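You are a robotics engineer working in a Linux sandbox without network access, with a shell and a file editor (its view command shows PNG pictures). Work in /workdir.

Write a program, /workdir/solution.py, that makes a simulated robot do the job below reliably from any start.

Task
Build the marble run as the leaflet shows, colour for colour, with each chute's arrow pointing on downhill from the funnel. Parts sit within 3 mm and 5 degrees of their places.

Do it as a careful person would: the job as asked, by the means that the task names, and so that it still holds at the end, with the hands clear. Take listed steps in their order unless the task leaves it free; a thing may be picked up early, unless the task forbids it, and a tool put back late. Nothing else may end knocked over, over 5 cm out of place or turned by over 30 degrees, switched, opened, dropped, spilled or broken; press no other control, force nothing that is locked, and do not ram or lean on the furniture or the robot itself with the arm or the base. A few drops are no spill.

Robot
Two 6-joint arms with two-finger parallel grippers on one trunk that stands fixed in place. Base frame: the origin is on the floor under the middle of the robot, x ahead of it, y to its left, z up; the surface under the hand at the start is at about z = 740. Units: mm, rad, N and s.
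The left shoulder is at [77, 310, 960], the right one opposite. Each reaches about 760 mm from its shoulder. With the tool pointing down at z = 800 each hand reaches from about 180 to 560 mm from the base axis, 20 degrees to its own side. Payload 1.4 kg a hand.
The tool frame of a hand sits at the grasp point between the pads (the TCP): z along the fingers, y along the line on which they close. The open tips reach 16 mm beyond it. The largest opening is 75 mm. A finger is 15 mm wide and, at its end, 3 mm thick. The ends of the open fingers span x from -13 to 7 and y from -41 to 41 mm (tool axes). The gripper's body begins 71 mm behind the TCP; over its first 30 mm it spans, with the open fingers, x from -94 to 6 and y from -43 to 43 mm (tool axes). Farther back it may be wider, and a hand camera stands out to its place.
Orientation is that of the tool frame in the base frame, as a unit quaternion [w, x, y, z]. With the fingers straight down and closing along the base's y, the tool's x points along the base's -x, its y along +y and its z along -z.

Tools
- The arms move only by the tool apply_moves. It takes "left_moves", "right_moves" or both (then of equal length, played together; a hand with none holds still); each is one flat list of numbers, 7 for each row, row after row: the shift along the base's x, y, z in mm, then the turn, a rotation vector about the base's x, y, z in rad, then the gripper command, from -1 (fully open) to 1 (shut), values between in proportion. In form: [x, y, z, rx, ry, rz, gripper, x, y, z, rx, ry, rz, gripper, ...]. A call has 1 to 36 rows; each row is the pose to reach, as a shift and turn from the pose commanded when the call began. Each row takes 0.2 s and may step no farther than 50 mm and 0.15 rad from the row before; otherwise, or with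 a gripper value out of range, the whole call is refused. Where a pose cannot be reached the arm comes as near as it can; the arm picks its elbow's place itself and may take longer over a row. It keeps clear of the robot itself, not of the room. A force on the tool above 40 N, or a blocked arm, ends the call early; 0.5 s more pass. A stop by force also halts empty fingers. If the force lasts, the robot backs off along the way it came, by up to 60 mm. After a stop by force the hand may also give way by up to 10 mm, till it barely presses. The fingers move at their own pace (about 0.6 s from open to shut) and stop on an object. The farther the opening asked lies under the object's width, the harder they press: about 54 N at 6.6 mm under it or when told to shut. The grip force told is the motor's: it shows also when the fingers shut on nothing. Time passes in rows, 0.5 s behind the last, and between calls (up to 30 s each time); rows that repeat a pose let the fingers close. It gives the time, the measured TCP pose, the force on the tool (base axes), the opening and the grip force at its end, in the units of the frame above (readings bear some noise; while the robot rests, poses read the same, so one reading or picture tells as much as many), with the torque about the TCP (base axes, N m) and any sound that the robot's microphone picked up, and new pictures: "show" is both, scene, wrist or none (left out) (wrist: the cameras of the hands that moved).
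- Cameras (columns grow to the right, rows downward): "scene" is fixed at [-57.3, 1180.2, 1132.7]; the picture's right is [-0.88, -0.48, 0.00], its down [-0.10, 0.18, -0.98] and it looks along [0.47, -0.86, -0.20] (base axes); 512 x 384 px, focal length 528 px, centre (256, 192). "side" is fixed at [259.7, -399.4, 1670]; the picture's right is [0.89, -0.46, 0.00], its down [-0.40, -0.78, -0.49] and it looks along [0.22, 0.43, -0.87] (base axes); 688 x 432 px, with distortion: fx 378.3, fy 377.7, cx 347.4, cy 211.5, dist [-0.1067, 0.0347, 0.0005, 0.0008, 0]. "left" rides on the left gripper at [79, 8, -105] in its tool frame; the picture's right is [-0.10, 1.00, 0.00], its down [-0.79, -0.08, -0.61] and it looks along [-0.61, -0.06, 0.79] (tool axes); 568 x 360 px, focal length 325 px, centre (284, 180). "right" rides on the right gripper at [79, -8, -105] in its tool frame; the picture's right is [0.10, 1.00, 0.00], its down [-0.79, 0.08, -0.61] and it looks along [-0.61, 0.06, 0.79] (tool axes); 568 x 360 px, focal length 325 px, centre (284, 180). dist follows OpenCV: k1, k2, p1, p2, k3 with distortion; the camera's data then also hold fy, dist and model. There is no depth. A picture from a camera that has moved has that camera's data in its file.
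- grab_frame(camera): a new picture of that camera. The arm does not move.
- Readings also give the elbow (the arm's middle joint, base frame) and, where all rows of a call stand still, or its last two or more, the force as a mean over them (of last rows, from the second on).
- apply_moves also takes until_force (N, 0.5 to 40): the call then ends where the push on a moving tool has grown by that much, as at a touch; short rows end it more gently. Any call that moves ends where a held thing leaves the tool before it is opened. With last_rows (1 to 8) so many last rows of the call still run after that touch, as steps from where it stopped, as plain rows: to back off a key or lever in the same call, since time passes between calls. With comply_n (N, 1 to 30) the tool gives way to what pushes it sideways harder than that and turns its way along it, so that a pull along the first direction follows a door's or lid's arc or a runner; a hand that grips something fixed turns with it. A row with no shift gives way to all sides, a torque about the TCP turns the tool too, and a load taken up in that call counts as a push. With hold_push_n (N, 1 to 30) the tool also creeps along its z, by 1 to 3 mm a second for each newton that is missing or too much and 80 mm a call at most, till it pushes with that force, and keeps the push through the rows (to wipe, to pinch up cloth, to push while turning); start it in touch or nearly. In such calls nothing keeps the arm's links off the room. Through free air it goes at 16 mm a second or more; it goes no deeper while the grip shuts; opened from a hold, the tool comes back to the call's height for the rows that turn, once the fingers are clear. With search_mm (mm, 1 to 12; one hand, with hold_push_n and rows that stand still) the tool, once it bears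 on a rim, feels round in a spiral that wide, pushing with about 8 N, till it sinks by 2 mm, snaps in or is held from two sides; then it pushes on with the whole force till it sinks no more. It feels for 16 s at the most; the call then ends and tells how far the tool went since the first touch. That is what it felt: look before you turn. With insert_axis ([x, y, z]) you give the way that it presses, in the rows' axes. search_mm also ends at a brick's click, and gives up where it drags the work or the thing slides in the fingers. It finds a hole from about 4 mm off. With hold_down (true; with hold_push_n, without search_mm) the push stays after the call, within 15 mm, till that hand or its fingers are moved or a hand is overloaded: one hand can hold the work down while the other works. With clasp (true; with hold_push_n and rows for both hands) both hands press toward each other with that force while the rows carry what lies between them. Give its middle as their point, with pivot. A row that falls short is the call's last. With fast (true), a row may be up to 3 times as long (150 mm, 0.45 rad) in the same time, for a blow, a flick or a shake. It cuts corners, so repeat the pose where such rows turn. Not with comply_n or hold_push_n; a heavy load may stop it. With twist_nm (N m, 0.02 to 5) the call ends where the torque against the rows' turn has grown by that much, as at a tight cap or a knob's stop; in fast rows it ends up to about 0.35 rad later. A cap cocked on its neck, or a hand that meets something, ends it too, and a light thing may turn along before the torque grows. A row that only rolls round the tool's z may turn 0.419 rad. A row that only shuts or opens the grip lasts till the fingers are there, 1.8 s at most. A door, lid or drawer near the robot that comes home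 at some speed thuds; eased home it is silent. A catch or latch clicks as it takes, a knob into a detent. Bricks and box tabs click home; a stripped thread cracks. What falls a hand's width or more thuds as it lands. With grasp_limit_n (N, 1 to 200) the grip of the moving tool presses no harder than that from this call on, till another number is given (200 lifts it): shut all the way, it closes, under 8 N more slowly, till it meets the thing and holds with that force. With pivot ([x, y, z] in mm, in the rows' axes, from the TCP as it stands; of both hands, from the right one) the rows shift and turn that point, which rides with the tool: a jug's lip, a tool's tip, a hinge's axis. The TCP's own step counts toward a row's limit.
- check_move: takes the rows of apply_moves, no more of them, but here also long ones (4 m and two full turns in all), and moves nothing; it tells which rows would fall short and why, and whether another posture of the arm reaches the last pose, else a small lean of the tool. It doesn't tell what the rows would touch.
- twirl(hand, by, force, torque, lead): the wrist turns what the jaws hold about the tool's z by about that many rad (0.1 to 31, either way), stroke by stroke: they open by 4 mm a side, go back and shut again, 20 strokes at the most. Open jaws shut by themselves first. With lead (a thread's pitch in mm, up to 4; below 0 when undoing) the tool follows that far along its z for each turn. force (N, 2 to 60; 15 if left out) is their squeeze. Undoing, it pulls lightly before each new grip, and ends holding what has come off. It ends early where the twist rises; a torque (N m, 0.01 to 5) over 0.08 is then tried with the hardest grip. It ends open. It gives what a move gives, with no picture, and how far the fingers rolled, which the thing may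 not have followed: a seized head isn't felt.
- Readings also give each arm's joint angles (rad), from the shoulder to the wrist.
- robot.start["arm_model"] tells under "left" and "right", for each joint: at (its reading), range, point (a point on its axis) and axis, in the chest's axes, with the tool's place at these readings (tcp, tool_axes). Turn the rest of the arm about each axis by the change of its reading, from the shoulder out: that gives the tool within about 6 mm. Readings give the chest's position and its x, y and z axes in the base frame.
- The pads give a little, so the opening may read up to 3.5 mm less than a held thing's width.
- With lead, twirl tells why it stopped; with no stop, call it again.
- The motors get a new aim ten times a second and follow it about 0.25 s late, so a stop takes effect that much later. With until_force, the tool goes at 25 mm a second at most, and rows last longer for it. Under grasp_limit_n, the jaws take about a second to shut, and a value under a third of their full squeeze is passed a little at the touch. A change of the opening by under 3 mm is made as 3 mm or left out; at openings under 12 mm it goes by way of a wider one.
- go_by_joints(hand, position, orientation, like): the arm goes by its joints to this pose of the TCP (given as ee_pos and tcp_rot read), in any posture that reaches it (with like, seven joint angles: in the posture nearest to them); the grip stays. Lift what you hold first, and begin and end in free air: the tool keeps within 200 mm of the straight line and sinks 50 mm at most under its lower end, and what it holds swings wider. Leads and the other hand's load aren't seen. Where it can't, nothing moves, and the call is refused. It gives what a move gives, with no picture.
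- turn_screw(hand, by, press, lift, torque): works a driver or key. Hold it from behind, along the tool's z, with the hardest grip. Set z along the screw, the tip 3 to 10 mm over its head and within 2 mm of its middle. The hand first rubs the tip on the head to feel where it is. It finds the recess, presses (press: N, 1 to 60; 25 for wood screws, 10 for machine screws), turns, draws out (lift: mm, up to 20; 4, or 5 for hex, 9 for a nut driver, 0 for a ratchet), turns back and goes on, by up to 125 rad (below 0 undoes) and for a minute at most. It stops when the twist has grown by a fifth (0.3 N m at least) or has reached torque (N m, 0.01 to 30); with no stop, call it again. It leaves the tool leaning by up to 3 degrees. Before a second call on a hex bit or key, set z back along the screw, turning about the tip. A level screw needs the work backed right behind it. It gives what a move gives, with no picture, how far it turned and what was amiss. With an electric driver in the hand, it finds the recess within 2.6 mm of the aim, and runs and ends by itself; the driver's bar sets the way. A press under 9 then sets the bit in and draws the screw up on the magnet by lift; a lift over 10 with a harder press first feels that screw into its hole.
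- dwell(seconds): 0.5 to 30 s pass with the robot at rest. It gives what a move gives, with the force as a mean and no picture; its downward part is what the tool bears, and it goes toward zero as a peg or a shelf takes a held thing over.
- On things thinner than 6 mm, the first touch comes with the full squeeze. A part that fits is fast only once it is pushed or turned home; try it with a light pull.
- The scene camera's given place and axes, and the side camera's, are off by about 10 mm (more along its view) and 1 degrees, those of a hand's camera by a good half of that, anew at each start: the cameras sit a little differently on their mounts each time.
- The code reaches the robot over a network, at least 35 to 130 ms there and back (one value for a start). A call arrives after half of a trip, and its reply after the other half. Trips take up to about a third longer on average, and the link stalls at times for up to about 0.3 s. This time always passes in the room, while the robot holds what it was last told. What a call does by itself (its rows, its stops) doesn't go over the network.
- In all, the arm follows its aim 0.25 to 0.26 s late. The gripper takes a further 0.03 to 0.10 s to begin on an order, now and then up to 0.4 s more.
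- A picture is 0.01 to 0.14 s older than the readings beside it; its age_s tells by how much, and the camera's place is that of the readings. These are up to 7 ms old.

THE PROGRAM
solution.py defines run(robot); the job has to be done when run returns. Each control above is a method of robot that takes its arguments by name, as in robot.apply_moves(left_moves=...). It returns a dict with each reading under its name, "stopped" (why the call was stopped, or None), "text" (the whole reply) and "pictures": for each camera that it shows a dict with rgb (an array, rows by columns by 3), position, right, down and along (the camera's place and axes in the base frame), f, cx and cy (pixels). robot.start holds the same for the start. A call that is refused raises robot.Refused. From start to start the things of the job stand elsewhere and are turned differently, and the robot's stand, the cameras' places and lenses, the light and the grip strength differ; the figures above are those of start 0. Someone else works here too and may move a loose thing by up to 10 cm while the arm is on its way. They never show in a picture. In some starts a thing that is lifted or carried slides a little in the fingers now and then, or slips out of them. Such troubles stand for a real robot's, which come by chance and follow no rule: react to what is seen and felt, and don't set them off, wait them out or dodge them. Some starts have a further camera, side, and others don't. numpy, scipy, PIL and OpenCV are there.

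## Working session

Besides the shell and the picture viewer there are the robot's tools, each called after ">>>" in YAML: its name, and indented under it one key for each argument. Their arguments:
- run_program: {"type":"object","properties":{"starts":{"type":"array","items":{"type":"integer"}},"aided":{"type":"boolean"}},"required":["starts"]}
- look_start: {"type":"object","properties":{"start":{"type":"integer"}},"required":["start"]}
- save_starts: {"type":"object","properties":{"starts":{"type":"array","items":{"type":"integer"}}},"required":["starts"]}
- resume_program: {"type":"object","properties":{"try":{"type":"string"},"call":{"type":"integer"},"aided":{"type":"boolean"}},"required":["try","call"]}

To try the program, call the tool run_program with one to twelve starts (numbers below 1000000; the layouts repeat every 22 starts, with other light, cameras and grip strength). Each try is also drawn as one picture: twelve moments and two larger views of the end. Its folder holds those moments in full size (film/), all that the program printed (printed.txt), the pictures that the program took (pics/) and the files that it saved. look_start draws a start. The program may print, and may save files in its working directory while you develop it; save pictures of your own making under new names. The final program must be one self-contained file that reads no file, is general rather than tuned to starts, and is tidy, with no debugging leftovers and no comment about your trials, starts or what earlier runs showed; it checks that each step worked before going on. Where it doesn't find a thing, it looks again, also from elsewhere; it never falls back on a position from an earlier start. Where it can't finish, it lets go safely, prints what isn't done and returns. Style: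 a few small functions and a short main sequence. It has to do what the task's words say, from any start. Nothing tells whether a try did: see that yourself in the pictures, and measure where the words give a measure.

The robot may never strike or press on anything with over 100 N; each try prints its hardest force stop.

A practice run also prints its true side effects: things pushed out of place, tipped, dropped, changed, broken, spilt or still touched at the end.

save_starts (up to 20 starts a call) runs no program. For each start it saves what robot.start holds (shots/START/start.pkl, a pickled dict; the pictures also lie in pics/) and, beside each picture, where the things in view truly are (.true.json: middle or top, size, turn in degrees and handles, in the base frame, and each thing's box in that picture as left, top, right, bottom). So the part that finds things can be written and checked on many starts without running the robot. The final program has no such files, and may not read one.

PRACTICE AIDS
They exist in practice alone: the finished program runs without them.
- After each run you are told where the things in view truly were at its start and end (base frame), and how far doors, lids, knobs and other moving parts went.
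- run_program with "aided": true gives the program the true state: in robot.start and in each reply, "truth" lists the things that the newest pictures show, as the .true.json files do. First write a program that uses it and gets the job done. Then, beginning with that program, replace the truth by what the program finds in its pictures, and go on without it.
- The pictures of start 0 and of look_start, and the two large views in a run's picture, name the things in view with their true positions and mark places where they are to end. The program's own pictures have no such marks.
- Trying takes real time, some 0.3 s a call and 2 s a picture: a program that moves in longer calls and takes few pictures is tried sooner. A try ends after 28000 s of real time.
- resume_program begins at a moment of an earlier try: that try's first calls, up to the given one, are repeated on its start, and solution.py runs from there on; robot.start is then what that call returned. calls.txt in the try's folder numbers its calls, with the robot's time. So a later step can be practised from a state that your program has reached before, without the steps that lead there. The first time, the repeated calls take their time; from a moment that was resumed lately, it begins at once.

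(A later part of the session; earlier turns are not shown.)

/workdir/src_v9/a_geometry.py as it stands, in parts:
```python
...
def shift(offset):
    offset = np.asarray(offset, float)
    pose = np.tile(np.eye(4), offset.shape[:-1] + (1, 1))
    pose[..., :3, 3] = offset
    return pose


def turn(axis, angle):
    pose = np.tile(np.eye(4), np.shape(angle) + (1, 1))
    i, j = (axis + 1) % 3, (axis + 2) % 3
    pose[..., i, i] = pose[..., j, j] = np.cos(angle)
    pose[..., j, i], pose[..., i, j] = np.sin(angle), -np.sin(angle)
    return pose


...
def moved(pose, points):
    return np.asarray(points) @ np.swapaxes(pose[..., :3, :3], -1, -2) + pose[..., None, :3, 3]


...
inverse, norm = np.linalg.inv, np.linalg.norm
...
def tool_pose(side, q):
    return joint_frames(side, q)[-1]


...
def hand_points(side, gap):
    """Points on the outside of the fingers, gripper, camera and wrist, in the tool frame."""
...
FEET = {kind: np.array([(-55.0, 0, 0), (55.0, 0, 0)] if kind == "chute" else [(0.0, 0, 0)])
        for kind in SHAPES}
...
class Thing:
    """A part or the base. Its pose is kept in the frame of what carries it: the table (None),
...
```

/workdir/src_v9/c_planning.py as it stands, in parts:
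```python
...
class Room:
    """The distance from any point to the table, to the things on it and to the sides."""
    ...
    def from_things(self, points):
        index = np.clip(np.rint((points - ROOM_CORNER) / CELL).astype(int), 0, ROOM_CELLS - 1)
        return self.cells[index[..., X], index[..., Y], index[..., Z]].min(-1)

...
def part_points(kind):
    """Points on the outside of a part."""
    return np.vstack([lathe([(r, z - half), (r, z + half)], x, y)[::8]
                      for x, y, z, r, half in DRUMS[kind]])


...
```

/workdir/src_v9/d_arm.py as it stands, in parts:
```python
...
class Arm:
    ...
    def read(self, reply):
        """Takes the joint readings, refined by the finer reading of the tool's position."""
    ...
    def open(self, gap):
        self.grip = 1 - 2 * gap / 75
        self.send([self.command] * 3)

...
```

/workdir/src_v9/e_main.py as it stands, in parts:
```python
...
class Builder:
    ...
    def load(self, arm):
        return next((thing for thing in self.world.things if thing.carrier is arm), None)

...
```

```bash
cd /workdir; export OPENBLAS_NUM_THREADS=1; cat dev/wrap.py | head -150; python - <<'E'
import pickle,numpy as np
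L=pickle.load(open('runs/036_start2003/log.pkl','rb'))
for c in range(183,190):
    n,kw,o=L[c]
    print(c,n,{k:(len(v)//7 if 'moves' in k else v) for k,v in kw.items()},o.get('left_ee_pos'),o.get('left_finger_gap'),o.get('left_wrist_force'),o.get('stopped'))
    print('   ',o.get('text','')[-200:].replace('\n',' | '))
    for u in o.get('truth') or []:
        if o.get('pictures'): print('      ',u['name'],u['centre'],u.get('tilt'),u.get('yaw',u.get('turn')))
E
```

```text
# ================= development wrapper
import os, pickle, time, traceback
np.set_printoptions(precision=1, suppress=True, linewidth=220)
LOG = []; EV = open('ev.txt', 'w') if not globals().get('OFFLINE') else __import__('sys').stdout
def ev(*a): print(*a, file=EV, flush=True)
class Rec:
    def __init__(s, robot):
        s.r = robot; s.start = robot.start; s.Refused = robot.Refused; s.n = 0; s.keep('start', {}, robot.start)
    def keep(s, name, kw, o):
        s.last = o; c = dict(o)
        if 'pictures' in c: c['pictures'] = {k: dict(v, rgb=cv2.imencode('.png', v['rgb'])[1]) for k, v in c['pictures'].items() if k in SIDES}
        LOG.append((name, kw, c))
    def __getattr__(s, name):
        def call(**kw):
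            o = getattr(s.r, name)(**kw); s.n += 1; s.keep(name, kw, o)
            extra = [l for l in o['text'].split('\n') if l and not l.startswith(('time', 'left_', 'right_', 'chest', 'left joints', 'right joints'))]
            extra = [l for l in extra if 'picture' not in l and '.png' not in l]
            if extra or o['stopped']: ev('   ! call', s.n, o['stopped'], extra)
            return o
        return call
def overlay(view, things, text):
    view.draw(things); im = (255 * view.light[:, :, ::-1] ** (1 / 2.2)).astype(np.uint8).copy()
    for t in things:
        o = view.outline(t); d, f = view.edges(o, 3)
        for p, ok in zip(o.pixels, f & (abs(d) < 1.6)): im[int(np.clip(p[1] + .5, 0, 359)), int(np.clip(p[0] + .5, 0, 567))] = (255, 255, 0) if ok else (0, 0, 255)
    im = np.ascontiguousarray(im[::-1, ::-1]); cv2.putText(im, text, (3, 14), 0, .5, (255, 255, 255)); return im
def brief(t): return '%s(%d,%d,%d%s)' % (t, *t.pose[:3, 3], '' if t.pose[2, 2] > .998 else ' tilt%d' % np.degrees(np.arccos(t.pose[2, 2])))
def truth_of(w, t):
    T = [u for u in w.arms[0].robot.last.get('truth', []) if u['name'] == str(t) or (t.kind == 'base' and 'base' in u['name'])]
    return min(T, key=lambda u: norm(u['centre'] - moved(t.pose, [(0, 0, 29)])[0])) if T else None
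_update = World.update
def update(w, view):
    a = view.arm; p0 = a.pose.copy(); before = {t: (t.pose.copy(), brief(t), t.place) for t in w.things}; t0 = time.process_time(); _update(w, view); dt = time.process_time() - t0
    d = difference(a.pose, p0); view.draw(w.things); M = [(t, view.match(t)) for t in w.things]
    notes = ['+' + brief(t) for t in w.things if t not in before] + ['-' + v[1] for t, v in before.items() if t not in w.things]
    notes += ['~%s>%s' % (before[t][1], brief(t)) for t in w.things if t in before and t.carrier is not a and (norm(t.pose[:3, 3] - before[t][0][:3, 3]) > 4 or t.place != before[t][2] or (t.kind == 'chute' and t.pose[:3, 0] @ before[t][0][:3, 0] < .99))]
    notes += ['?%s a%d v%.2f f%.2f s%.2f' % (t, m.area, m.share, m.fill, m.support) for t, m in M if judged(m) and m.support < .6]
    for t, m in M:
        if t.carrier is a:
            c = difference(t.local, inverse(p0) @ before[t][0]) if t in before else np.zeros(6)
            notes.append('held s%.2f chg %.1fmm %.1fdeg' % (m.support, norm(c[:3]), np.degrees(norm(c[3:5] if t.kind != 'chute' else c[3:]))))
            u, b = truth_of(w, t), truth_of(w, w.base)
            if u and b and u['tilt'] < 10:
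                B = shift((*b['centre'][:2], 740)) @ turn(Z, np.radians(b['yaw'])); e = moved(inverse(w.base.pose) @ t.pose, [(0, 0, 28 if t.kind in ('turret',) else 29)])[0] - moved(inverse(B), [u['centre']])[0]
                notes.append('viserr %s' % e)
    ev('  look %d (call %d) %s %.1fs corr %s %.1fdeg' % (w.pictures, a.robot.n, a.side[0], dt, d[:3], np.degrees(norm(d[3:]))), *notes)
    if not globals().get('OFFLINE'): cv2.imwrite('v%03d.jpg' % w.pictures, overlay(view, w.things, '%d %s' % (w.pictures, a.side)))
    elif 'IMS' in globals(): IMS[w.pictures] = overlay(view, w.things, '%d %s' % (w.pictures, a.side))
World.update = update
CTL = []
_follow = Arm.follow
def follow(a, path):
    q0, c0 = a.reading, a.command; _follow(a, path); CTL.append(dict(side=a.side, q0=q0, c0=c0, path=path, c=a.command, q=a.reading, call=a.robot.n))
    ev('    move %d rows %s err %s bend %.2f' % (len(path), a.pose_at(path[-1])[:3, 3] - a.pose_at(q0)[:3, 3], a.pose[:3, 3] - a.pose_at(path[-1])[:3, 3], bend_of(a.reading)))
Arm.follow = follow
def traced(cls, name, say):
    f = getattr(cls, name)
    def g(s, *a, **k):
        r = f(s, *a, **k); say(s, r, *a, **k); return r
    setattr(cls, name, g)
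EVENTS = []
_take, _let_go = World.take, World.let_go
def take(w, part, arm, hold, grip): ev('   arrow %.0f' % part.arrow) if part.kind == 'chute' else 0; EVENTS.append(('take', arm.robot.n, arm.side, str(part), part.pose, grip[:2])); _take(w, part, arm, hold, grip)
def let_go(w, part, place): EVENTS.append(('let_go', part.carrier.robot.n, part.carrier.side, place and tuple(place))); _let_go(w, part, place)
World.take, World.let_go = take, let_go
traced(World, 'forget', lambda w, r, t: t.carrier in w.arms and EVENTS.append(('forget', t.carrier.robot.n, t.carrier.side)))
traced(World, 'update', lambda w, r, v: EVENTS.append(('look', v.arm.robot.n, v.arm.side, v.arm.mount, next((t.rim for t in w.things if t.carrier is v.arm),740))))
def say_plan(p, leg, *a):
    if leg is None: return
    T = leg.start @ leg.grasp; E = leg.end @ leg.grasp; rb = leg.arm.robot
    ev('PLAN t%.0f call %d' % (rb.last['time'], rb.n), brief(leg.part), leg.arm.side, 'cost %.0f pitch %d z %d' % (leg.cost, np.degrees(np.arccos(-leg.grasp[2, 2])), leg.grasp[2, 3]), 'to', leg.end[:3, 3], leg.place and leg.place[2:], 'margins %.2f %.2f' % (leg.arm.margins(T)[0], leg.arm.margins(E)[0]))
traced(Planner, 'next_leg', say_plan)
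traced(Planner, 'way_out', say_plan)
traced(Planner, 'towing', say_plan)
traced(Builder, 'tow', lambda b, r, leg: ev('   TOWED', brief(b.world.base), 'yaw %.0f strain %.0f' % (np.degrees(np.arctan2(*b.world.base.pose[[1, 0], 0])), strain(b.world.base.pose))))
traced(Builder, 'home_in', lambda b, r, arm, misses, tol: ev('   homed %.1f' % norm(misses()[0]), misses()[0][:6]))
traced(Builder, 'pick', lambda b, r, leg: ev('   picked gap', leg.arm.gap))
def say_carry(b, r, leg):
    part, place = leg.part, leg.place
    ev('   CARRIED', brief(part), 'seated' if part.place else 'NOT SEATED' if place else 'staged', (inverse(b.world.base.pose @ seat(place)) @ part.pose)[:3, 3] if place else '')
traced(Builder, 'deliver', say_carry)
traced(Builder, 'survey', lambda b, r: ev('errors', *[np.r_[a.error[:3], np.degrees(a.error[3:])] for a in b.arms], len(b.world.things)))
_tinit = Trouble.__init__
def tinit(s, *a): ev('TROUBLE', *a); _tinit(s, *a)
Trouble.__init__ = tinit
_free = Builder.free_hands
def free_hands(b):
    b.troubles = getattr(b, 'troubles', 0) + 1
    if b.troubles > int(globals().get('MAXT', 6)): raise SystemError('too many troubles')
    return _free(b)
Builder.free_hands = free_hands
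_run = run
def run(robot):
    r = Rec(robot); t0 = time.time()
    try: _run(r)
    except Exception: ev(traceback.format_exc()); print(traceback.format_exc()[-600:])
    finally:
        print('calls', r.n, 'robot time', r.last.get('time'), 'real %.0f cpu %.0f' % (time.time() - t0, time.process_time()))
        if not globals().get('OFFLINE'): pickle.dump(LOG, open('log.pkl', 'wb')); pickle.dump(CTL, open('ctl.pkl', 'wb')); pickle.dump(EVENTS, open('events.pkl', 'wb'))
183 apply_moves {'show': 'wrist', 'left_moves': 1} [409.2, -31.3, 800.9] 53.7 [-3.2, 1.5, 0.6] None
    ] | right_elbow: [83.1, -314.1, 1224.0] | left joints allow a turn about the tool's z of: [1.222, -2.967] | chest position: [-0.2, 0.2, 959.8] | chest axes: [[1.0, 0.0, 0.0], [0.0, 1.0, 0.0], [0.0, 0.0, 1.0]]
       marble run base [574.0, 42.0, 755.0] 0 -117.0
       red column [647.0, 67.0, 789.0] 0 -56.0
       red column [737.0, -120.0, 769.0] 0 -89.0
       red column [647.0, 68.0, 837.0] 0 -113.0
       blue column [598.0, -31.0, 789.0] 0 -97.0
       blue column [599.0, -32.0, 837.0] 0 -129.0
       yellow column [500.0, 18.0, 789.0] 0 -40.0
       green column [549.0, 116.0, 789.0] 0 -137.0
       orange chute [609.0, 301.0, 769.0] 0 -85.0
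       purple chute [533.0, -220.0, 769.0] 0 93.0
       teal chute [456.0, -55.0, 769.0] 0 -30.0
       yellow funnel [730.0, 249.0, 768.0] 0 -73.0
       pink turret [456.0, -238.0, 768.0] 0 -73.0
       pink turret [541.0, 281.0, 768.0] 0 -86.0
       pink turret [733.0, -198.0, 768.0] 0 -93.0
184 apply_moves {'left_moves': 3} [410.0, -32.2, 801.6] 34.1 [-1.4, 1.0, -0.3] None
    ] | right_elbow: [83.1, -314.1, 1224.0] | left joints allow a turn about the tool's z of: [1.222, -2.967] | chest position: [-0.2, 0.2, 959.8] | chest axes: [[1.0, 0.0, 0.0], [0.0, 1.0, 0.0], [0.0, 0.0, 1.0]]
185 apply_moves {'left_moves': 3} [407.3, -30.4, 817.3] 34.1 [-1.2, -0.1, -3.9] None
    ] | right_elbow: [83.1, -314.1, 1224.0] | left joints allow a turn about the tool's z of: [1.222, -2.967] | chest position: [-0.2, 0.2, 959.8] | chest axes: [[1.0, 0.0, 0.0], [0.0, 1.0, 0.0], [0.0, 0.0, 1.0]]
186 apply_moves {'show': 'wrist', 'left_moves': 1} [407.4, -30.5, 817.3] 34.1 [-0.5, -1.0, -3.6] None
    ] | right_elbow: [83.1, -314.1, 1224.0] | left joints allow a turn about the tool's z of: [1.222, -2.967] | chest position: [-0.2, 0.2, 959.8] | chest axes: [[1.0, 0.0, 0.0], [0.0, 1.0, 0.0], [0.0, 0.0, 1.0]]
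       marble run base [574.0, 42.0, 755.0] 0 -117.0
       red column [647.0, 67.0, 789.0] 0 -56.0
       red column [737.0, -120.0, 769.0] 0 -89.0
       red column [647.0, 68.0, 837.0] 0 -113.0
       blue column [598.0, -31.0, 789.0] 0 -97.0
       blue column [599.0, -32.0, 837.0] 0 -129.0
       yellow column [500.0, 18.0, 789.0] 0 -40.0
       green column [549.0, 116.0, 789.0] 0 -137.0
       orange chute [609.0, 301.0, 769.0] 0 -85.0
       purple chute [533.0, -220.0, 769.0] 0 93.0
       teal chute [454.0, -53.0, 784.0] 0 -30.0
       yellow funnel [730.0, 249.0, 768.0] 0 -73.0
       pink turret [456.0, -238.0, 768.0] 0 -73.0
       pink turret [541.0, 281.0, 768.0] 0 -86.0
       pink turret [733.0, -198.0, 768.0] 0 -93.0
187 apply_moves {'left_moves': 26} [491.9, 8.7, 930.5] 34.8 [-13.2, 10.0, -5.0] None
    ] | right_elbow: [83.0, -312.9, 1223.8] | left joints allow a turn about the tool's z of: [2.793, -1.396] | chest position: [-0.2, 0.2, 959.8] | chest axes: [[1.0, 0.0, 0.0], [0.0, 1.0, 0.0], [0.0, 0.0, 1.0]]
188 apply_moves {'show': 'wrist', 'left_moves': 1} [492.1, 8.5, 930.6] 34.8 [-5.8, 3.4, -2.3] None
    ] | right_elbow: [83.0, -312.9, 1223.8] | left joints allow a turn about the tool's z of: [2.793, -1.396] | chest position: [-0.2, 0.2, 959.8] | chest axes: [[1.0, 0.0, 0.0], [0.0, 1.0, 0.0], [0.0, 0.0, 1.0]]
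       marble run base [574.0, 42.0, 755.0] 0 -117.0
       red column [647.0, 67.0, 789.0] 0 -56.0
       red column [737.0, -120.0, 769.0] 0 -89.0
       red column [647.0, 68.0, 837.0] 0 -113.0
       blue column [598.0, -31.0, 789.0] 0 -97.0
       blue column [599.0, -32.0, 837.0] 0 -129.0
       yellow column [560.0, 51.0, 762.0] 90 177.0
       green column [549.0, 116.0, 789.0] 0 -137.0
       orange chute [609.0, 301.0, 769.0] 0 -85.0
       purple chute [533.0, -220.0, 769.0] 0 93.0
       teal chute [503.0, 59.0, 870.0] 31 71.0
       yellow funnel [730.0, 249.0, 768.0] 0 -73.0
       pink turret [456.0, -238.0, 768.0] 0 -73.0
       pink turret [541.0, 281.0, 768.0] 0 -86.0
       pink turret [733.0, -198.0, 768.0] 0 -93.0
       leaflet [903.0, -46.0, 873.0] 0 -99.0
189 apply_moves {'left_moves': 17} [484.4, 7.0, 937.8] 34.8 [3.3, -4.1, 1.3] None
    ] | right_elbow: [83.0, -312.9, 1223.8] | left joints allow a turn about the tool's z of: [2.618, -1.571] | chest position: [-0.2, 0.2, 959.8] | chest axes: [[1.0, 0.0, 0.0], [0.0, 1.0, 0.0], [0.0, 0.0, 1.0]]
```

```bash
cd /workdir; export OPENBLAS_NUM_THREADS=1; cat > tmp/fl.py <<'E'
import pickle,numpy as np,glob
exec(''.join(open(f).read() for f in sorted(glob.glob('src/*.py'))))
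np.set_printoptions(precision=1,suppress=True,linewidth=200)
C=pickle.load(open('runs/036_start2003/ctl.pkl','rb'))
c=[c for c in C if c['call']==187][0]
class R: pass
err=np.r_[12.1,0,-3.2,np.radians([0,-0.1,0,2.3,-1.3,0.2])]
def pose_at(q): return shift(err[:3])@tool_pose('left',q+err[3:])
chute=shift((454,-53,784-29))@turn(Z,np.radians(-30))
local=inverse(pose_at(c['q0']))@chute
print(local)
col=Thing('yellow','column',shift((500,18,760))); g=Thing('green','column',shift((549,116,760)))
room=Room([col]); rg=Room([g])
for q in c['path']:
    P=pose_at(q); ch=P@local
    print(np.degrees(q),P[:3,3],moved(ch,FEET['chute']).ravel(),'clr',room.from_things(moved(ch,part_points('chute'))),rg.from_things(moved(ch,part_points('chute'))),'hand',room.from_things(moved(P,hand_points('left',34))), 'tilt %.0f'%np.degrees(np.arccos(ch[2,2])))
E
python tmp/fl.py
```

```text
[[-0.4  0.8 -0.5  5.3]
 [ 0.9  0.5  0.  44.3]
 [ 0.2 -0.4 -0.9 63.5]
 [ 0.   0.   0.   1. ]]
[-40.4  39.8  -1.8 -59.3 -19.8 -46.7] [409.7 -27.2 819.7] [406.4 -25.5 761.4 501.6 -80.5 761.4] clr 40 40 hand 40 tilt nan
[-40.4  39.   -2.7 -57.7 -19.8 -46.7] [409.7 -27.2 828.7] [406.3 -25.5 770.4 501.6 -80.5 770.4] clr 40 40 hand 40 tilt 0
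[-40.4  37.9  -4.  -55.3 -19.8 -46.7] [409.6 -27.2 841.7] [406.3 -25.4 783.5 501.5 -80.4 783.5] clr 40 40 hand 40 tilt 0
[-40.4  36.7  -6.  -52.1 -19.8 -46.7] [409.5 -27.1 858.6] [406.2 -25.4 800.3 501.5 -80.4 800.3] clr 40 40 hand 40 tilt nan
[-40.4  35.4  -8.6 -48.2 -19.8 -46.7] [409.5 -27.  878.4] [406.1 -25.3 820.2 501.4 -80.3 820.2] clr 40 40 hand 40 tilt nan
[-40.4  34.5 -11.7 -44.2 -19.8 -46.7] [409.4 -26.9 897.7] [406.  -25.2 839.5 501.3 -80.2 839.5] clr 40 40 hand 40 tilt nan
[-40.4  34.4 -14.  -41.8 -19.  -44.9] [410.9 -25.5 908.7] [407.2 -23.3 850.4 504.2 -75.  849.4] clr 40 40 hand 40 tilt 1
[-40.2  35.  -15.2 -41.3 -17.  -40.5] [414.8 -22.2 909. ] [410.1 -19.1 850.9 511.1 -62.6 847.6] clr 40 40 hand 40 tilt 2
[-40.   35.5 -16.4 -40.8 -15.  -36.1] [418.6 -19.2 909.5] [413.  -15.3 851.5 517.3 -50.1 846.4] clr 40 40 hand 40 tilt 3
[-39.8  36.1 -17.5 -40.3 -13.  -31.7] [422.4 -16.4 910.1] [416.  -12.  852.3 522.7 -37.7 845.6] clr 38 40 hand 40 tilt 5
[-39.6  36.7 -18.7 -39.8 -11.  -27.3] [426.2 -13.7 910.8] [419.   -9.  853.1 527.4 -25.4 845.3] clr 34 40 hand 40 tilt 6
[-39.4  37.2 -19.9 -39.3  -9.  -22.9] [430.  -11.3 911.6] [422.1  -6.3 853.9 531.5 -13.3 845.4] clr 32 40 hand 40 tilt 6
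[-39.2  37.8 -21.1 -38.8  -7.  -18.5] [433.9  -9.  912.4] [425.3  -4.1 854.8 534.9  -1.5 845.9] clr 31 40 hand 40 tilt 7
[-39.1  38.4 -22.2 -38.3  -5.1 -14.1] [437.9  -6.9 913.3] [428.7  -2.2 855.8 537.7  10.  846.7] clr 30 40 hand 40 tilt 7
[-38.9  39.  -23.4 -37.8  -3.1  -9.7] [441.9  -5.  914.2] [432.4  -0.6 856.7 539.9  21.1 847.8] clr 32 40 hand 40 tilt 8
[-38.7  39.5 -24.6 -37.3  -1.1  -5.4] [446.1  -3.2 915.1] [436.3   0.8 857.7 541.5  31.7 849.1] clr 33 40 hand 40 tilt 8
[-38.5  40.1 -25.8 -36.8   0.9  -1. ] [450.4  -1.5 916.1] [440.5   1.8 858.7 542.6  41.9 850.7] clr 38 40 hand 40 tilt 8
[-38.3  40.7 -26.9 -36.3   2.9   3.4] [454.8   0.  917.2] [445.    2.7 859.7 543.3  51.5 852.4] clr 39 40 hand 40 tilt 8
[-38.1  41.3 -28.1 -35.8   4.9   7.8] [459.5   1.5 918.3] [449.9   3.4 860.7 543.7  60.6 854.2] clr 40 40 hand 40 tilt 8
[-37.9  41.8 -29.3 -35.3   6.9  12.2] [464.3   2.9 919.4] [455.2   4.  861.7 543.6  69.1 856.1] clr 40 40 hand 40 tilt 7
[-37.8  42.4 -30.5 -34.8   8.9  16.6] [469.3   4.2 920.6] [460.8   4.5 862.8 543.4  77.  858.1] clr 40 40 hand 40 tilt 6
[-37.6  43.  -31.6 -34.3  10.9  21. ] [474.5   5.6 921.8] [466.8   4.9 863.9 542.9  84.3 860.1] clr 40 40 hand 40 tilt 6
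[-37.4  43.6 -32.8 -33.8  12.9  25.4] [479.9   6.9 923.1] [473.3   5.3 865.1 542.3  90.9 862. ] clr 40 40 hand 40 tilt 5
[-37.2  44.1 -34.  -33.3  14.9  29.8] [485.5   8.3 924.5] [480.1   5.8 866.4 541.6  97.  863.9] clr 40 40 hand 40 tilt 3
[-37.   44.7 -35.2 -32.8  16.9  34.2] [491.4   9.8 926. ] [487.4   6.4 867.8 541.  102.5 865.8] clr 40 40 hand 40 tilt 2
[-36.9  45.1 -36.1 -32.4  18.4  37.5] [496.   11.  927.2] [493.2   7.  869.  540.5 106.3 867.1] clr 40 40 hand 40 tilt 1/workdir/tmp/fl.py:16: RuntimeWarning: invalid value encountered in arccos
  print(np.degrees(q),P[:3,3],moved(ch,FEET['chute']).ravel(),'clr',room.from_things(moved(ch,part_points('chute'))),rg.from_things(moved(ch,part_points('chute'))),'hand',room.from_things(moved(P,hand_points('left',34))), 'tilt %.0f'%np.degrees(np.arccos(ch[2,2])))
```

```bash
cd /workdir; sed -n 1,420p src/b_vision.py
```

```text
# ---------------------------------------------------------------- pictures

# For each colour, rows of weights on a pixel's log(rgb + 0.05), rgb and 1: the best row wins.
COLOURS = {
    "red": [(7, -7.8, -11.3, 31.9, -55.3, 56.1, -33.2)],
    "orange": [(18.1, 10.4, -36.2, -33.7, -61.3, 133.1, -29.3),
               (-2.9, 10.1, -24.7, 39.8, -27.9, 27.1, -46.9)],
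    "yellow": [(4.2, 28.2, -51.1, -51.7, -43.3, 157, -51.1),
               (-5.4, 34.8, -35.6, -34.3, 24.8, 30.1, -20.7)],
    "green": [(-11.1, 44.3, -32.3, -75.9, -0.5, 82.6, 4)],
    "teal": [(-19.7, 31.5, -11.5, -74.7, 0.2, 72.7, 7.9)],
    "blue": [(-12.7, 11.8, 3.3, -47.7, -71, 113.6, 13.5)],
    "purple": [(4.7, -4.3, -1.9, -38.1, -90.6, 134.8, 2.5)],
    "pink": [(7, -0.7, -10.2, 4.9, -106.4, 118.1, -8.5),
             (-10.5, 40.8, -38.4, 10.9, -149, 173.5, -22.7)],
    "pale": [(0.4, 15.5, -14.7, -54.7, -32.7, 93.3, 9.9),
             (-1.1, 17.3, -19.9, -25, -48.8, 87, -9.1)],
    "table": [(3.6, 21.1, -25.4, -43.8, -55.7, 89.9, 4.9),
              (-0.7, 17.1, -19.8, -26.2, -48.2, 86.3, -8.4),
              (1.5, 13.3, -4.9, -12, -31.7, 2.2, 25.9),
              (0, 0, 0, 0, 0, 0, 0)],
}
SHADE = {name: i for i, name in enumerate(COLOURS)}
DARK, FAVOUR = 0.24, 30
FOCAL, NEAREST, CENTRE, SIZE = 324.8, 8.0, np.array([283.5, 179.5]), np.array([568, 360])

# A piece of a thing as drawn; points on its visible outline, hollow on the rim of a tube's dark
# opening; and how well the thing shows in a picture.
Patch = namedtuple("Patch", "distance thing shade pixels points")
Outline = namedtuple("Outline", "points pixels normals shades hollow")
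Match = namedtuple("Match", "area share fill bare edges support")


def to_pixels(points):
    return CENTRE + FOCAL * points[..., :2] / np.maximum(points[..., 2:], 1)


def sample(image, pixels, outside=None):
    border = cv2.BORDER_REPLICATE if outside is None else cv2.BORDER_CONSTANT
    return cv2.remap(image, pixels.astype(np.float32), None, cv2.INTER_LINEAR,
                     borderMode=border, borderValue=outside or 0)


def across(image, pixels, normals, steps):
    return sample(image, pixels[:, None] + steps[:, None] * normals[:, None])


def grown(mask, size):
    return cv2.dilate(np.uint8(mask), np.ones((size, size), np.uint8)) > 0


def classify(rgb):
    """For each colour, a map of how likely the pixels are to have it."""
    soft = cv2.GaussianBlur(rgb, (0, 0), 0.7).reshape(-1, 3).T
    features = np.vstack([np.log(soft + 0.05), soft, np.ones_like(soft[:1])])
    scores = [np.float32(rows) @ features for rows in COLOURS.values()]
    highest = np.vstack(scores).max(0)
    odds = np.array([np.exp(np.maximum(score - highest, -30)).sum(0) for score in scores])
    return (odds / odds.sum(0)).reshape(-1, *rgb.shape[:2])


def finger_edges(mount, gap):
    """Points on the fingers' outlines, and their normals in the picture."""
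    counts = (24, 3, 2, 10, 18) if gap > 20 else (0, 0, 2, 10, 18)
    points = along(FINGER, counts)
    ahead = points + 0.01 * np.repeat(np.diff(FINGER, axis=0), counts, 0)
    points, ahead = both_fingers(points, gap), both_fingers(ahead, gap)
    tangents = to_pixels(moved(inverse(mount), ahead)) - to_pixels(moved(inverse(mount), points))
    return points, tangents[:, ::-1] * (1, -1) / norm(tangents, axis=1)[:, None]


def contrast(slopes, pixels, normals):
    return norm(sum(sample(slopes[i], pixels) * normals[..., i, None] for i in (X, Y)), axis=-1)


def brightness_slopes(rgb):
    soft = cv2.GaussianBlur(np.sqrt(rgb.astype(np.float32) / 255), (0, 0), 1.0)
    return cv2.Sobel(soft, -1, 1, 0) / 8, cv2.Sobel(soft, -1, 0, 1) / 8


def best_mount_shift(nominal, shots, depth):
    """The sideways shift of a camera that best explains the fingers' edges, after its score."""
    shifts, score = grid(np.arange(-14, 14.1, 0.7), np.arange(-14, 14.1, 0.7), (depth,)), 0
    for gap, slopes in shots:
        points, normals = finger_edges(nominal, gap)
        pixels = to_pixels(moved(inverse(nominal), points) - shifts[:, None])
        edge = contrast(slopes, pixels, normals)
        score = score + (edge / (edge + 0.02)).mean(1)
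    return score.max(), tuple(shifts[score.argmax()])


def seen_finger_edges(mount, gap, slopes, reach):
    """Points on the fingers' outlines, the pixels of the edges near them, normals and weights."""
    points, normals = finger_edges(mount, gap)
    pixels, steps = to_pixels(moved(inverse(mount), points)), np.arange(-reach, reach + 0.1, 0.25)
    edge = contrast(slopes, pixels[:, None] + steps[:, None] * normals[:, None], normals[:, None])
    peak = edge.max(1)
    ridge = np.maximum(edge - 0.7 * peak[:, None], 1e-9)
    offsets = ridge @ steps / ridge.sum(1)
    return points, pixels + offsets[:, None] * normals, normals, peak / (peak + 0.02)


def find_mount(side, pictures):
    """Where the hand camera really sits, from the fingers in pictures at several openings."""
    nominal, shots = nominal_mount(side), [(gap, brightness_slopes(rgb)) for gap, rgb in pictures]

    def misfit(change, points, pixels, normals, weights):
        drawn = to_pixels(moved(inverse(nominal @ twist(change)), points))
        errors = 2 * weights * ((drawn - pixels) * normals).sum(1)
        softened = np.sign(errors) * np.sqrt(np.log1p(errors ** 2)) / 2
        return np.r_[softened, change / np.repeat((6, 0.01), 3)]

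    _, offset = max(best_mount_shift(nominal, shots, depth) for depth in range(-20, 21, 2))
    change = np.r_[offset, 0, 0, 0]
    for reach in (4, 2.5, 2.5):
        edges = [seen_finger_edges(nominal @ twist(change), *shot, reach) for shot in shots]
        change = least_squares(misfit, change, x_scale=np.repeat((1, 0.005), 3), max_nfev=15,
                               args=tuple(map(np.concatenate, zip(*edges)))).x
    return nominal @ twist(change)


def finger_mask(mount, gap):
    mask = np.zeros(SIZE[::-1], np.uint8)
    fingers = both_fingers(np.vstack([FINGER, [(5.8, 23.7, -64), (-70, 2, -64)]]), gap)
    rail = np.array([(9, -70, -62), (9, 70, -62), (-60, 70, -66), (-60, -70, -66.0)])
    for corners in np.split(fingers, 2) + [rail]:
        cv2.fillPoly(mask, [np.rint(to_pixels(moved(inverse(mount), corners))).astype(np.int32)], 1)
    return grown(mask, 7)


def border(patch, label):
    """Rows for points along the edge of a patch: the point, its normal as drawn, and the label."""
    sides = np.roll(patch.pixels, -1, 0) - patch.pixels
    lengths = np.maximum(norm(sides, axis=1), 1e-6)
    ends = np.cumsum(lengths)
    spacing = max(8 if patch.shade == SHADE["pale"] else 3, ends[-1] / 500)
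    steps = np.arange(0, ends[-1] - 1e-3, spacing)
    i = np.searchsorted(ends, steps, "right")
    back = ((ends[i] - steps) / lengths[i])[:, None]
    points = patch.points[i] * back + np.roll(patch.points, -1, 0)[i] * (1 - back)
    return np.c_[points, sides[i, ::-1] * (1, -1) / lengths[i, None], np.full(len(i), label)]


class View:
    """A picture of a hand camera, and the comparison of things with it."""

    def __init__(self, arm, rgb):
        self.arm, rgb = arm, rgb.astype(np.float32) / 255
        self.light, self.shades = rgb ** 2.2, classify(rgb)
        self.hidden = finger_mask(arm.mount, arm.gap)
        brightness = cv2.blur(rgb, (3, 3)).max(2)
        usual = np.median(brightness[~self.hidden])
        self.dark = np.float32((brightness < DARK * usual) & ~self.hidden)
        self.patches = self.labels = None

    @property
    def camera(self):
        return self.arm.pose @ self.arm.mount

    def draw(self, things):
        """Paints the things' pieces from back to front; labels tells the piece at each pixel."""
        to_camera, self.patches = inverse(self.camera), []
        for thing in things:
            for colour, points in thing.visible_pieces():
                seen = moved(to_camera, points)
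                pixels = CENTRE + FOCAL * seen[:, :2] / np.maximum(seen[:, 2:], NEAREST)
                overlaps = (pixels.max(0) > 0).all() and (pixels.min(0) < SIZE).all()
                if overlaps and seen[:, Z].max() > NEAREST:
                    hull = cv2.convexHull(pixels.astype(np.float32), returnPoints=False)[:, 0]
                    distance = np.inf if colour == "pale" else norm(seen.mean(0))
                    patch = Patch(distance, thing, SHADE[colour], pixels[hull], points[hull])
                    self.patches.append(patch)
        self.patches.sort(key=lambda patch: -patch.distance)
        self.labels = np.full(SIZE[::-1], -1, np.int16)
        for label, patch in enumerate(self.patches):
            corners = np.rint(patch.pixels * 16).astype(np.int32)
            cv2.fillConvexPoly(self.labels, corners, label, shift=4)
        self.painted = np.array([patch.shade for patch in self.patches] + [-1])

    def expect(self, things):
        """Favours, among the parts' colours, those drawn nearby: shade and gloss falsify them."""
        self.draw(things)
        painted, colours = self.painted[self.labels], self.shades[:SHADE["pale"]]
        nearby = [grown(painted == shade, 41) for shade in range(len(colours))]
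        favoured = colours * (1 + FAVOUR * np.float32(nearby))
        colours[:] = favoured * (colours.sum(0) / favoured.sum(0))

    def owned(self, things):
        return np.array([patch.thing in things for patch in self.patches] + [False])

    def outline(self, thing):
        """Where the drawn thing borders on something farther back of another colour."""
        borders = [border(self.patches[i], i) for i in np.flatnonzero(self.owned([thing]))]
        rows = np.vstack([np.zeros((0, 6))] + borders)
        seen = moved(inverse(self.camera), rows[:, :3])
        pixels = to_pixels(seen)
        inside = ((pixels > 5) & (pixels < SIZE - 6)).all(1) & (seen[:, Z] > 5 * NEAREST)
        pixels, normals, label = pixels[inside], rows[inside, 3:5], rows[inside, 5].astype(int)
        inner, edge, outer = (tuple(np.rint(pixels + step * normals).astype(int).T[::-1])
                              for step in (-1.5, 0, 2.5))
        inner, outer, shades = self.labels[inner], self.labels[outer], self.painted[label]
        keep = (self.owned([thing])[inner] & (self.painted[inner] == shades) & (outer < label)
                & (self.painted[outer] != shades) & ~self.hidden[edge])
        points = rows[inside, :3][keep]
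        hollow = moved(inverse(thing.pose), points)[:, Z] > STOREY + SPIGOT - 0.1
        return Outline(points, pixels[keep], normals[keep], shades[keep], hollow)

    def edges(self, outline, reach):
        """How far outside each outline point its colour really ends, and whether it does."""
        pixels, normals = outline.pixels, outline.normals
        if not len(pixels):
            return np.zeros(0), np.zeros(0, bool)
        steps, width = np.arange(-reach - 3, reach + 3.1, 0.5), 6
        shade = np.zeros((len(pixels), len(steps) + 1), np.float32)
        for index in np.unique(outline.shades):
            own = outline.shades == index
            shade[own, 1:] = across(self.shades[index], pixels[own], normals[own], steps)
        opening = across(self.dark, pixels, normals, steps) * outline.hollow[:, None]
        shade[:, 1:] = np.maximum(shade[:, 1:], opening)
        sums, i = np.cumsum(shade, 1), np.arange(width, len(steps) - width)
        drops = (sums[:, i] - sums[:, i - width] - sums[:, i + width + 1] + sums[:, i + 1]) / width
        best = np.argmax(drops * (1 - 0.3 * (steps[i] / reach) ** 2), 1)
        offsets = steps[i][best]
        offsets += self.sharpest_step(outline, offsets)
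        offsets += self.middle_of_step(outline, offsets)
        return offsets, drops[np.arange(len(best)), best] > 0.4

    def scale(self, outline):
        """The pixels to a millimetre at each outline point."""
        return FOCAL / norm(outline.points - self.camera[:3, 3], axis=1)

    def profiles(self, outline, offsets, steps):
        middles = outline.pixels + offsets[:, None] * outline.normals
        return across(self.light, middles, outline.normals, steps)

    def sharpest_step(self, outline, offsets):
        """How far on the light changes most: a glossy flank loses its colour before it ends."""
        steps = np.arange(-3, 6.1, 0.5)
        light, steps = np.sqrt(self.profiles(outline, offsets, steps)), steps[2:-2]
        likely = np.where(steps > 0, 1 + self.scale(outline)[:, None], 1.5)
        changes = norm(light[:, 4:] - light[:, :-4], axis=2)
        return steps[np.argmax(changes / (1 + (steps / likely) ** 2), 1)]

    def middle_of_step(self, outline, offsets):
        """How far on the light is half way from what is inside to what is outside."""
        light = self.profiles(outline, offsets, np.arange(-2.5, 2.6, 0.25))
        light = light - light[:, -2:].mean(1, keepdims=True)
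        step = light[:, :2].mean(1, keepdims=True)
        share = np.clip((light * step).sum(2) / ((step * step).sum(2) + 1e-8), 0, 1)
        return 0.25 * (share.sum(1) - share[:, [0, -1]].mean(1)) - 2.5

    def sensitivity(self, outline):
        """How far each outline point moves outward in the picture with a twist of its thing."""
        camera = self.camera
        seen = moved(inverse(camera), outline.points)
        slope = np.c_[outline.normals, -(outline.normals * seen[:, :2]).sum(1) / seen[:, Z]]
        slope = (slope * FOCAL / seen[:, 2:]) @ camera[:3, :3].T
        return np.c_[slope, np.cross(outline.points, slope)]

    def biases(self, outline):
        """How far, in pixels, blur may shift a whole outline, and shade its top and its bottom."""
        upward, scale = outline.normals @ self.camera[Z, :2], self.scale(outline)
        return np.c_[np.full(len(scale), 0.2), 0.5 * scale * np.maximum(upward, 0),
                     0.35 * scale * np.maximum(-upward, 0)]

    def best_shift(self, things, radius):
        """The shift in pixels that brings the drawn things best onto their colours."""
        coloured = self.owned(things) & (self.painted != SHADE["pale"])
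        pixels = np.argwhere(coloured[self.labels] & ~self.hidden)
        pixels = pixels[::len(pixels) // 500 + 1]
        shades = self.painted[self.labels[tuple(pixels.T)]]
        shifts = grid(*[np.arange(-radius, radius + 1, 3)] * 2)
        scores = -0.1 * (len(pixels) + 1) * (norm(shifts, axis=1) / radius) ** 2
        for index in np.unique(shades):
            image = np.where(self.hidden, np.float32(0.5), self.shades[index])
            scores += sample(image, pixels[shades == index, ::-1] + shifts[:, None], 0.5).sum(1)
        return shifts[scores.argmax()]

    def match(self, thing):
        """How much of the drawn thing is visible, has its colour, is bare and has its edges."""
        visible = self.owned([thing])[self.labels] & ~self.hidden
        rows, columns = np.nonzero(visible)
        own = self.shades[self.painted[self.labels[visible]], rows, columns]
        lit = 1 - self.dark[visible]
        background = [SHADE["table"]] + [SHADE["pale"]] * (thing.kind != "base")
        bare = lit @ sum(self.shades[shade][visible] for shade in background)
        outline = self.outline(thing)
        offsets, found = self.edges(outline, 4)
        found &= abs(offsets) < 1.2 + np.where(outline.hollow, 1.1, 0.5) * self.scale(outline)
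        area, edges = np.maximum(lit, own).sum(), len(found)
        share = self.votes(np.float32(visible), thing.pose[None], core_points(thing.kind))[0]
        return Match(area, share, own.sum() / max(area, 1), bare / max(area, 1), edges,
                     found.sum() / max(edges, 1))

    def unexplained(self, colour):
        """A map: 1 where the colour shows but isn't drawn, 0 where it may be covered, else -1."""
        painted = self.painted[self.labels]
        drawn = grown(painted == SHADE[colour], 7)
        free = np.uint8((self.shades[SHADE[colour]] > 0.5) & ~drawn & ~self.hidden)
        free = cv2.morphologyEx(free, cv2.MORPH_OPEN, np.ones((3, 3), np.uint8)) > 0
        covered = self.hidden | drawn | ((painted >= 0) & (painted != SHADE["pale"]))
        return np.select([free, covered], [1, 0], -1).astype(np.float32)

    def votes(self, image, poses, points):
        """The mean of a map over the points, for each pose."""
        seen = moved((inverse(self.camera) @ poses).astype(np.float32), np.float32(points))
        return np.concatenate([sample(image, to_pixels(some), 0.0).mean(1)
                               for some in np.array_split(seen, len(seen) // 30000 + 1)])

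    def on_level(self, pixel, height):
        """Where the line of sight through a pixel meets a level plane, if it does."""
        camera = self.camera
        ray = camera[:3, :3] @ np.r_[(pixel - CENTRE) / FOCAL, 1]
        return camera[:3, 3] + ray * (height - camera[Z, 3]) / ray[Z] if ray[Z] < -0.08 else None


# ---------------------------------------------------------------- the world

STOCK = Counter(place[:2] for place in PLACES)
# How far, in pixels, edges are sought in the rounds of a fit, and how much blur swells an outline.
ROUGH_TO_FINE, SWELL = (14, 9, 5, 3, 2), 0.17

# The attitudes in which each kind can lie on the table when it isn't upright.
FALLEN = {
    "column": [turn(Y, np.pi / 2), turn(Y, np.pi)],
    "turret": [turn(Y, 1.24), turn(Y, np.pi / 2), turn(Y, 2.23)],
    "funnel": [turn(Y, 1.1), turn(Y, np.pi)],
    "chute": [turn(Y, np.pi / 2) @ turn(Z, np.pi / 2), turn(Y, np.pi / 2) @ turn(Z, -np.pi / 2),
              turn(Y, np.pi)],
}


def spread(level, height, tilt, yaw):
    """The covariance of a thing's pose."""
    return np.diag(np.square([level, level, height, tilt, tilt, yaw]))


RESTING, SEATED = spread(20, 0.4, 0.004, 0.3), spread(0.6, 0.3, 0.004, 0.005)
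RELEASED, ANYHOW = spread(0.8, 3, 0.03, 0.01), spread(15, 15, 0.3, 0.3)

# How far each kind turns in the fingers, about the tool's axes.
WOBBLE = {"column": (0.025, 0.008, 0.025), "turret": (0.025, 0.008, 0.025),
          "funnel": (0.06, 0.03, 0.06), "chute": (0.04, 0.03, 0.04)}
# What each mm and rad by which a held part would have slid counts against believing it.
UNLIKELY = np.repeat((0.008, 0.5), 3)


def in_fingers(thing, swing=0.0):
    """The covariance of a held part's pose: it may shift a little and turn about the pads."""
    axes, contact = thing.carrier.pose[:3, :3], (thing.carrier.pose - thing.pose)[:3, 3]
    turns = np.add(WOBBLE[thing.kind], (0, swing, 0))
    modes = [(*way, 0, 0, 0) for way in 1.5 * np.eye(3)]
    modes += [(*np.cross(contact, axis), *axis) for axis in (axes * turns).T]
    return np.transpose(modes) @ modes


def slipped_poses(thing):
    """Poses that a held part may have slid or turned into."""
    pose, hand = thing.pose, thing.carrier.pose
    poses = [hand @ turn(Y, swing) @ thing.local for swing in (0, -0.2, 0.2, -0.4, 0.4)]
    if thing.kind == "chute":
        tube = shift((np.copysign(55, inverse(thing.local)[X, 3]), 0, 0))
        poses += [pose @ tube @ turn(Z, yaw) @ inverse(tube) for yaw in (-0.15, 0.15)]
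    return poses + [raised(pose, -8)]


def lying(pose):
    return abs(pose[Z, Z]) < 0.9


def lookalike_poses(thing):
    """Poses in which a part that has tumbled would look much the same."""
    pose, axis = thing.pose, Z if lying(thing.pose) else X
    middle = shift(moved(pose, [(0, 0, 29)])[0]) @ turn(Z, np.arctan2(pose[Y, axis], pose[X, axis]))
    return [on_table(thing.kind, middle @ turn(Z, yaw) @ attitude @ shift((0, 0, -29)))
            for attitude in [np.eye(4)] + FALLEN[thing.kind] if lying(pose) or not lying(attitude)
            for yaw in (0, np.pi)]


def carriers(member):
    return [] if member is None else [member] + carriers(member.carrier)


def measure(view, subjects, members, reach, shifts):
    """For each subject whose edges are found: how the members move it before the camera, how that
    moves its outline, how far the outline is off its edges, and by what it may be so anyway."""
    motions = [member.motion() for member in members]
    for thing in subjects:
        outline, chain = view.outline(thing), carriers(thing)
        if shifts:
            offsets = outline.normals @ shifts[thing]
            found = np.ones(len(offsets), bool)
        else:
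            offsets, found = view.edges(outline, reach)
        if found.sum() > 4:
            link = np.hstack([motion * ((member in chain) - (member is view.arm))
                              for member, motion in zip(members, motions)])
            yield (link, view.sensitivity(outline)[found], offsets[found] - SWELL,
                   view.biases(outline)[found])


def robust_step(terms, prior, change, noise):
    """The step that best fits the measurements, and the covariance after it. The estimate has
    already left its prior by change; edges that stay far off count less and less."""
    step = 0 * change
    for _ in range(3):
        information, pull = 0 * prior, 0 * change
        for link, rows, offsets, biases in terms:
            weights = 1 / (3 * (noise ** 2 + (offsets - rows @ (link @ step)) ** 2))[:, None]
            share = np.linalg.solve(biases.T @ (weights * biases) + np.eye(3),
                                    biases.T @ (weights * rows))
            weighted = weights * (rows - biases @ share)
            information += link.T @ (weighted.T @ rows) @ link
            pull += link.T @ (weighted.T @ offsets)
        posterior = np.linalg.solve(np.eye(len(step)) + prior @ information, prior)
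        step = posterior @ (pull + information @ change) - change
    return step, (posterior + posterior.T) / 2


def fit(view, scene, subjects, members, prior, reaches, shifts=None):
```

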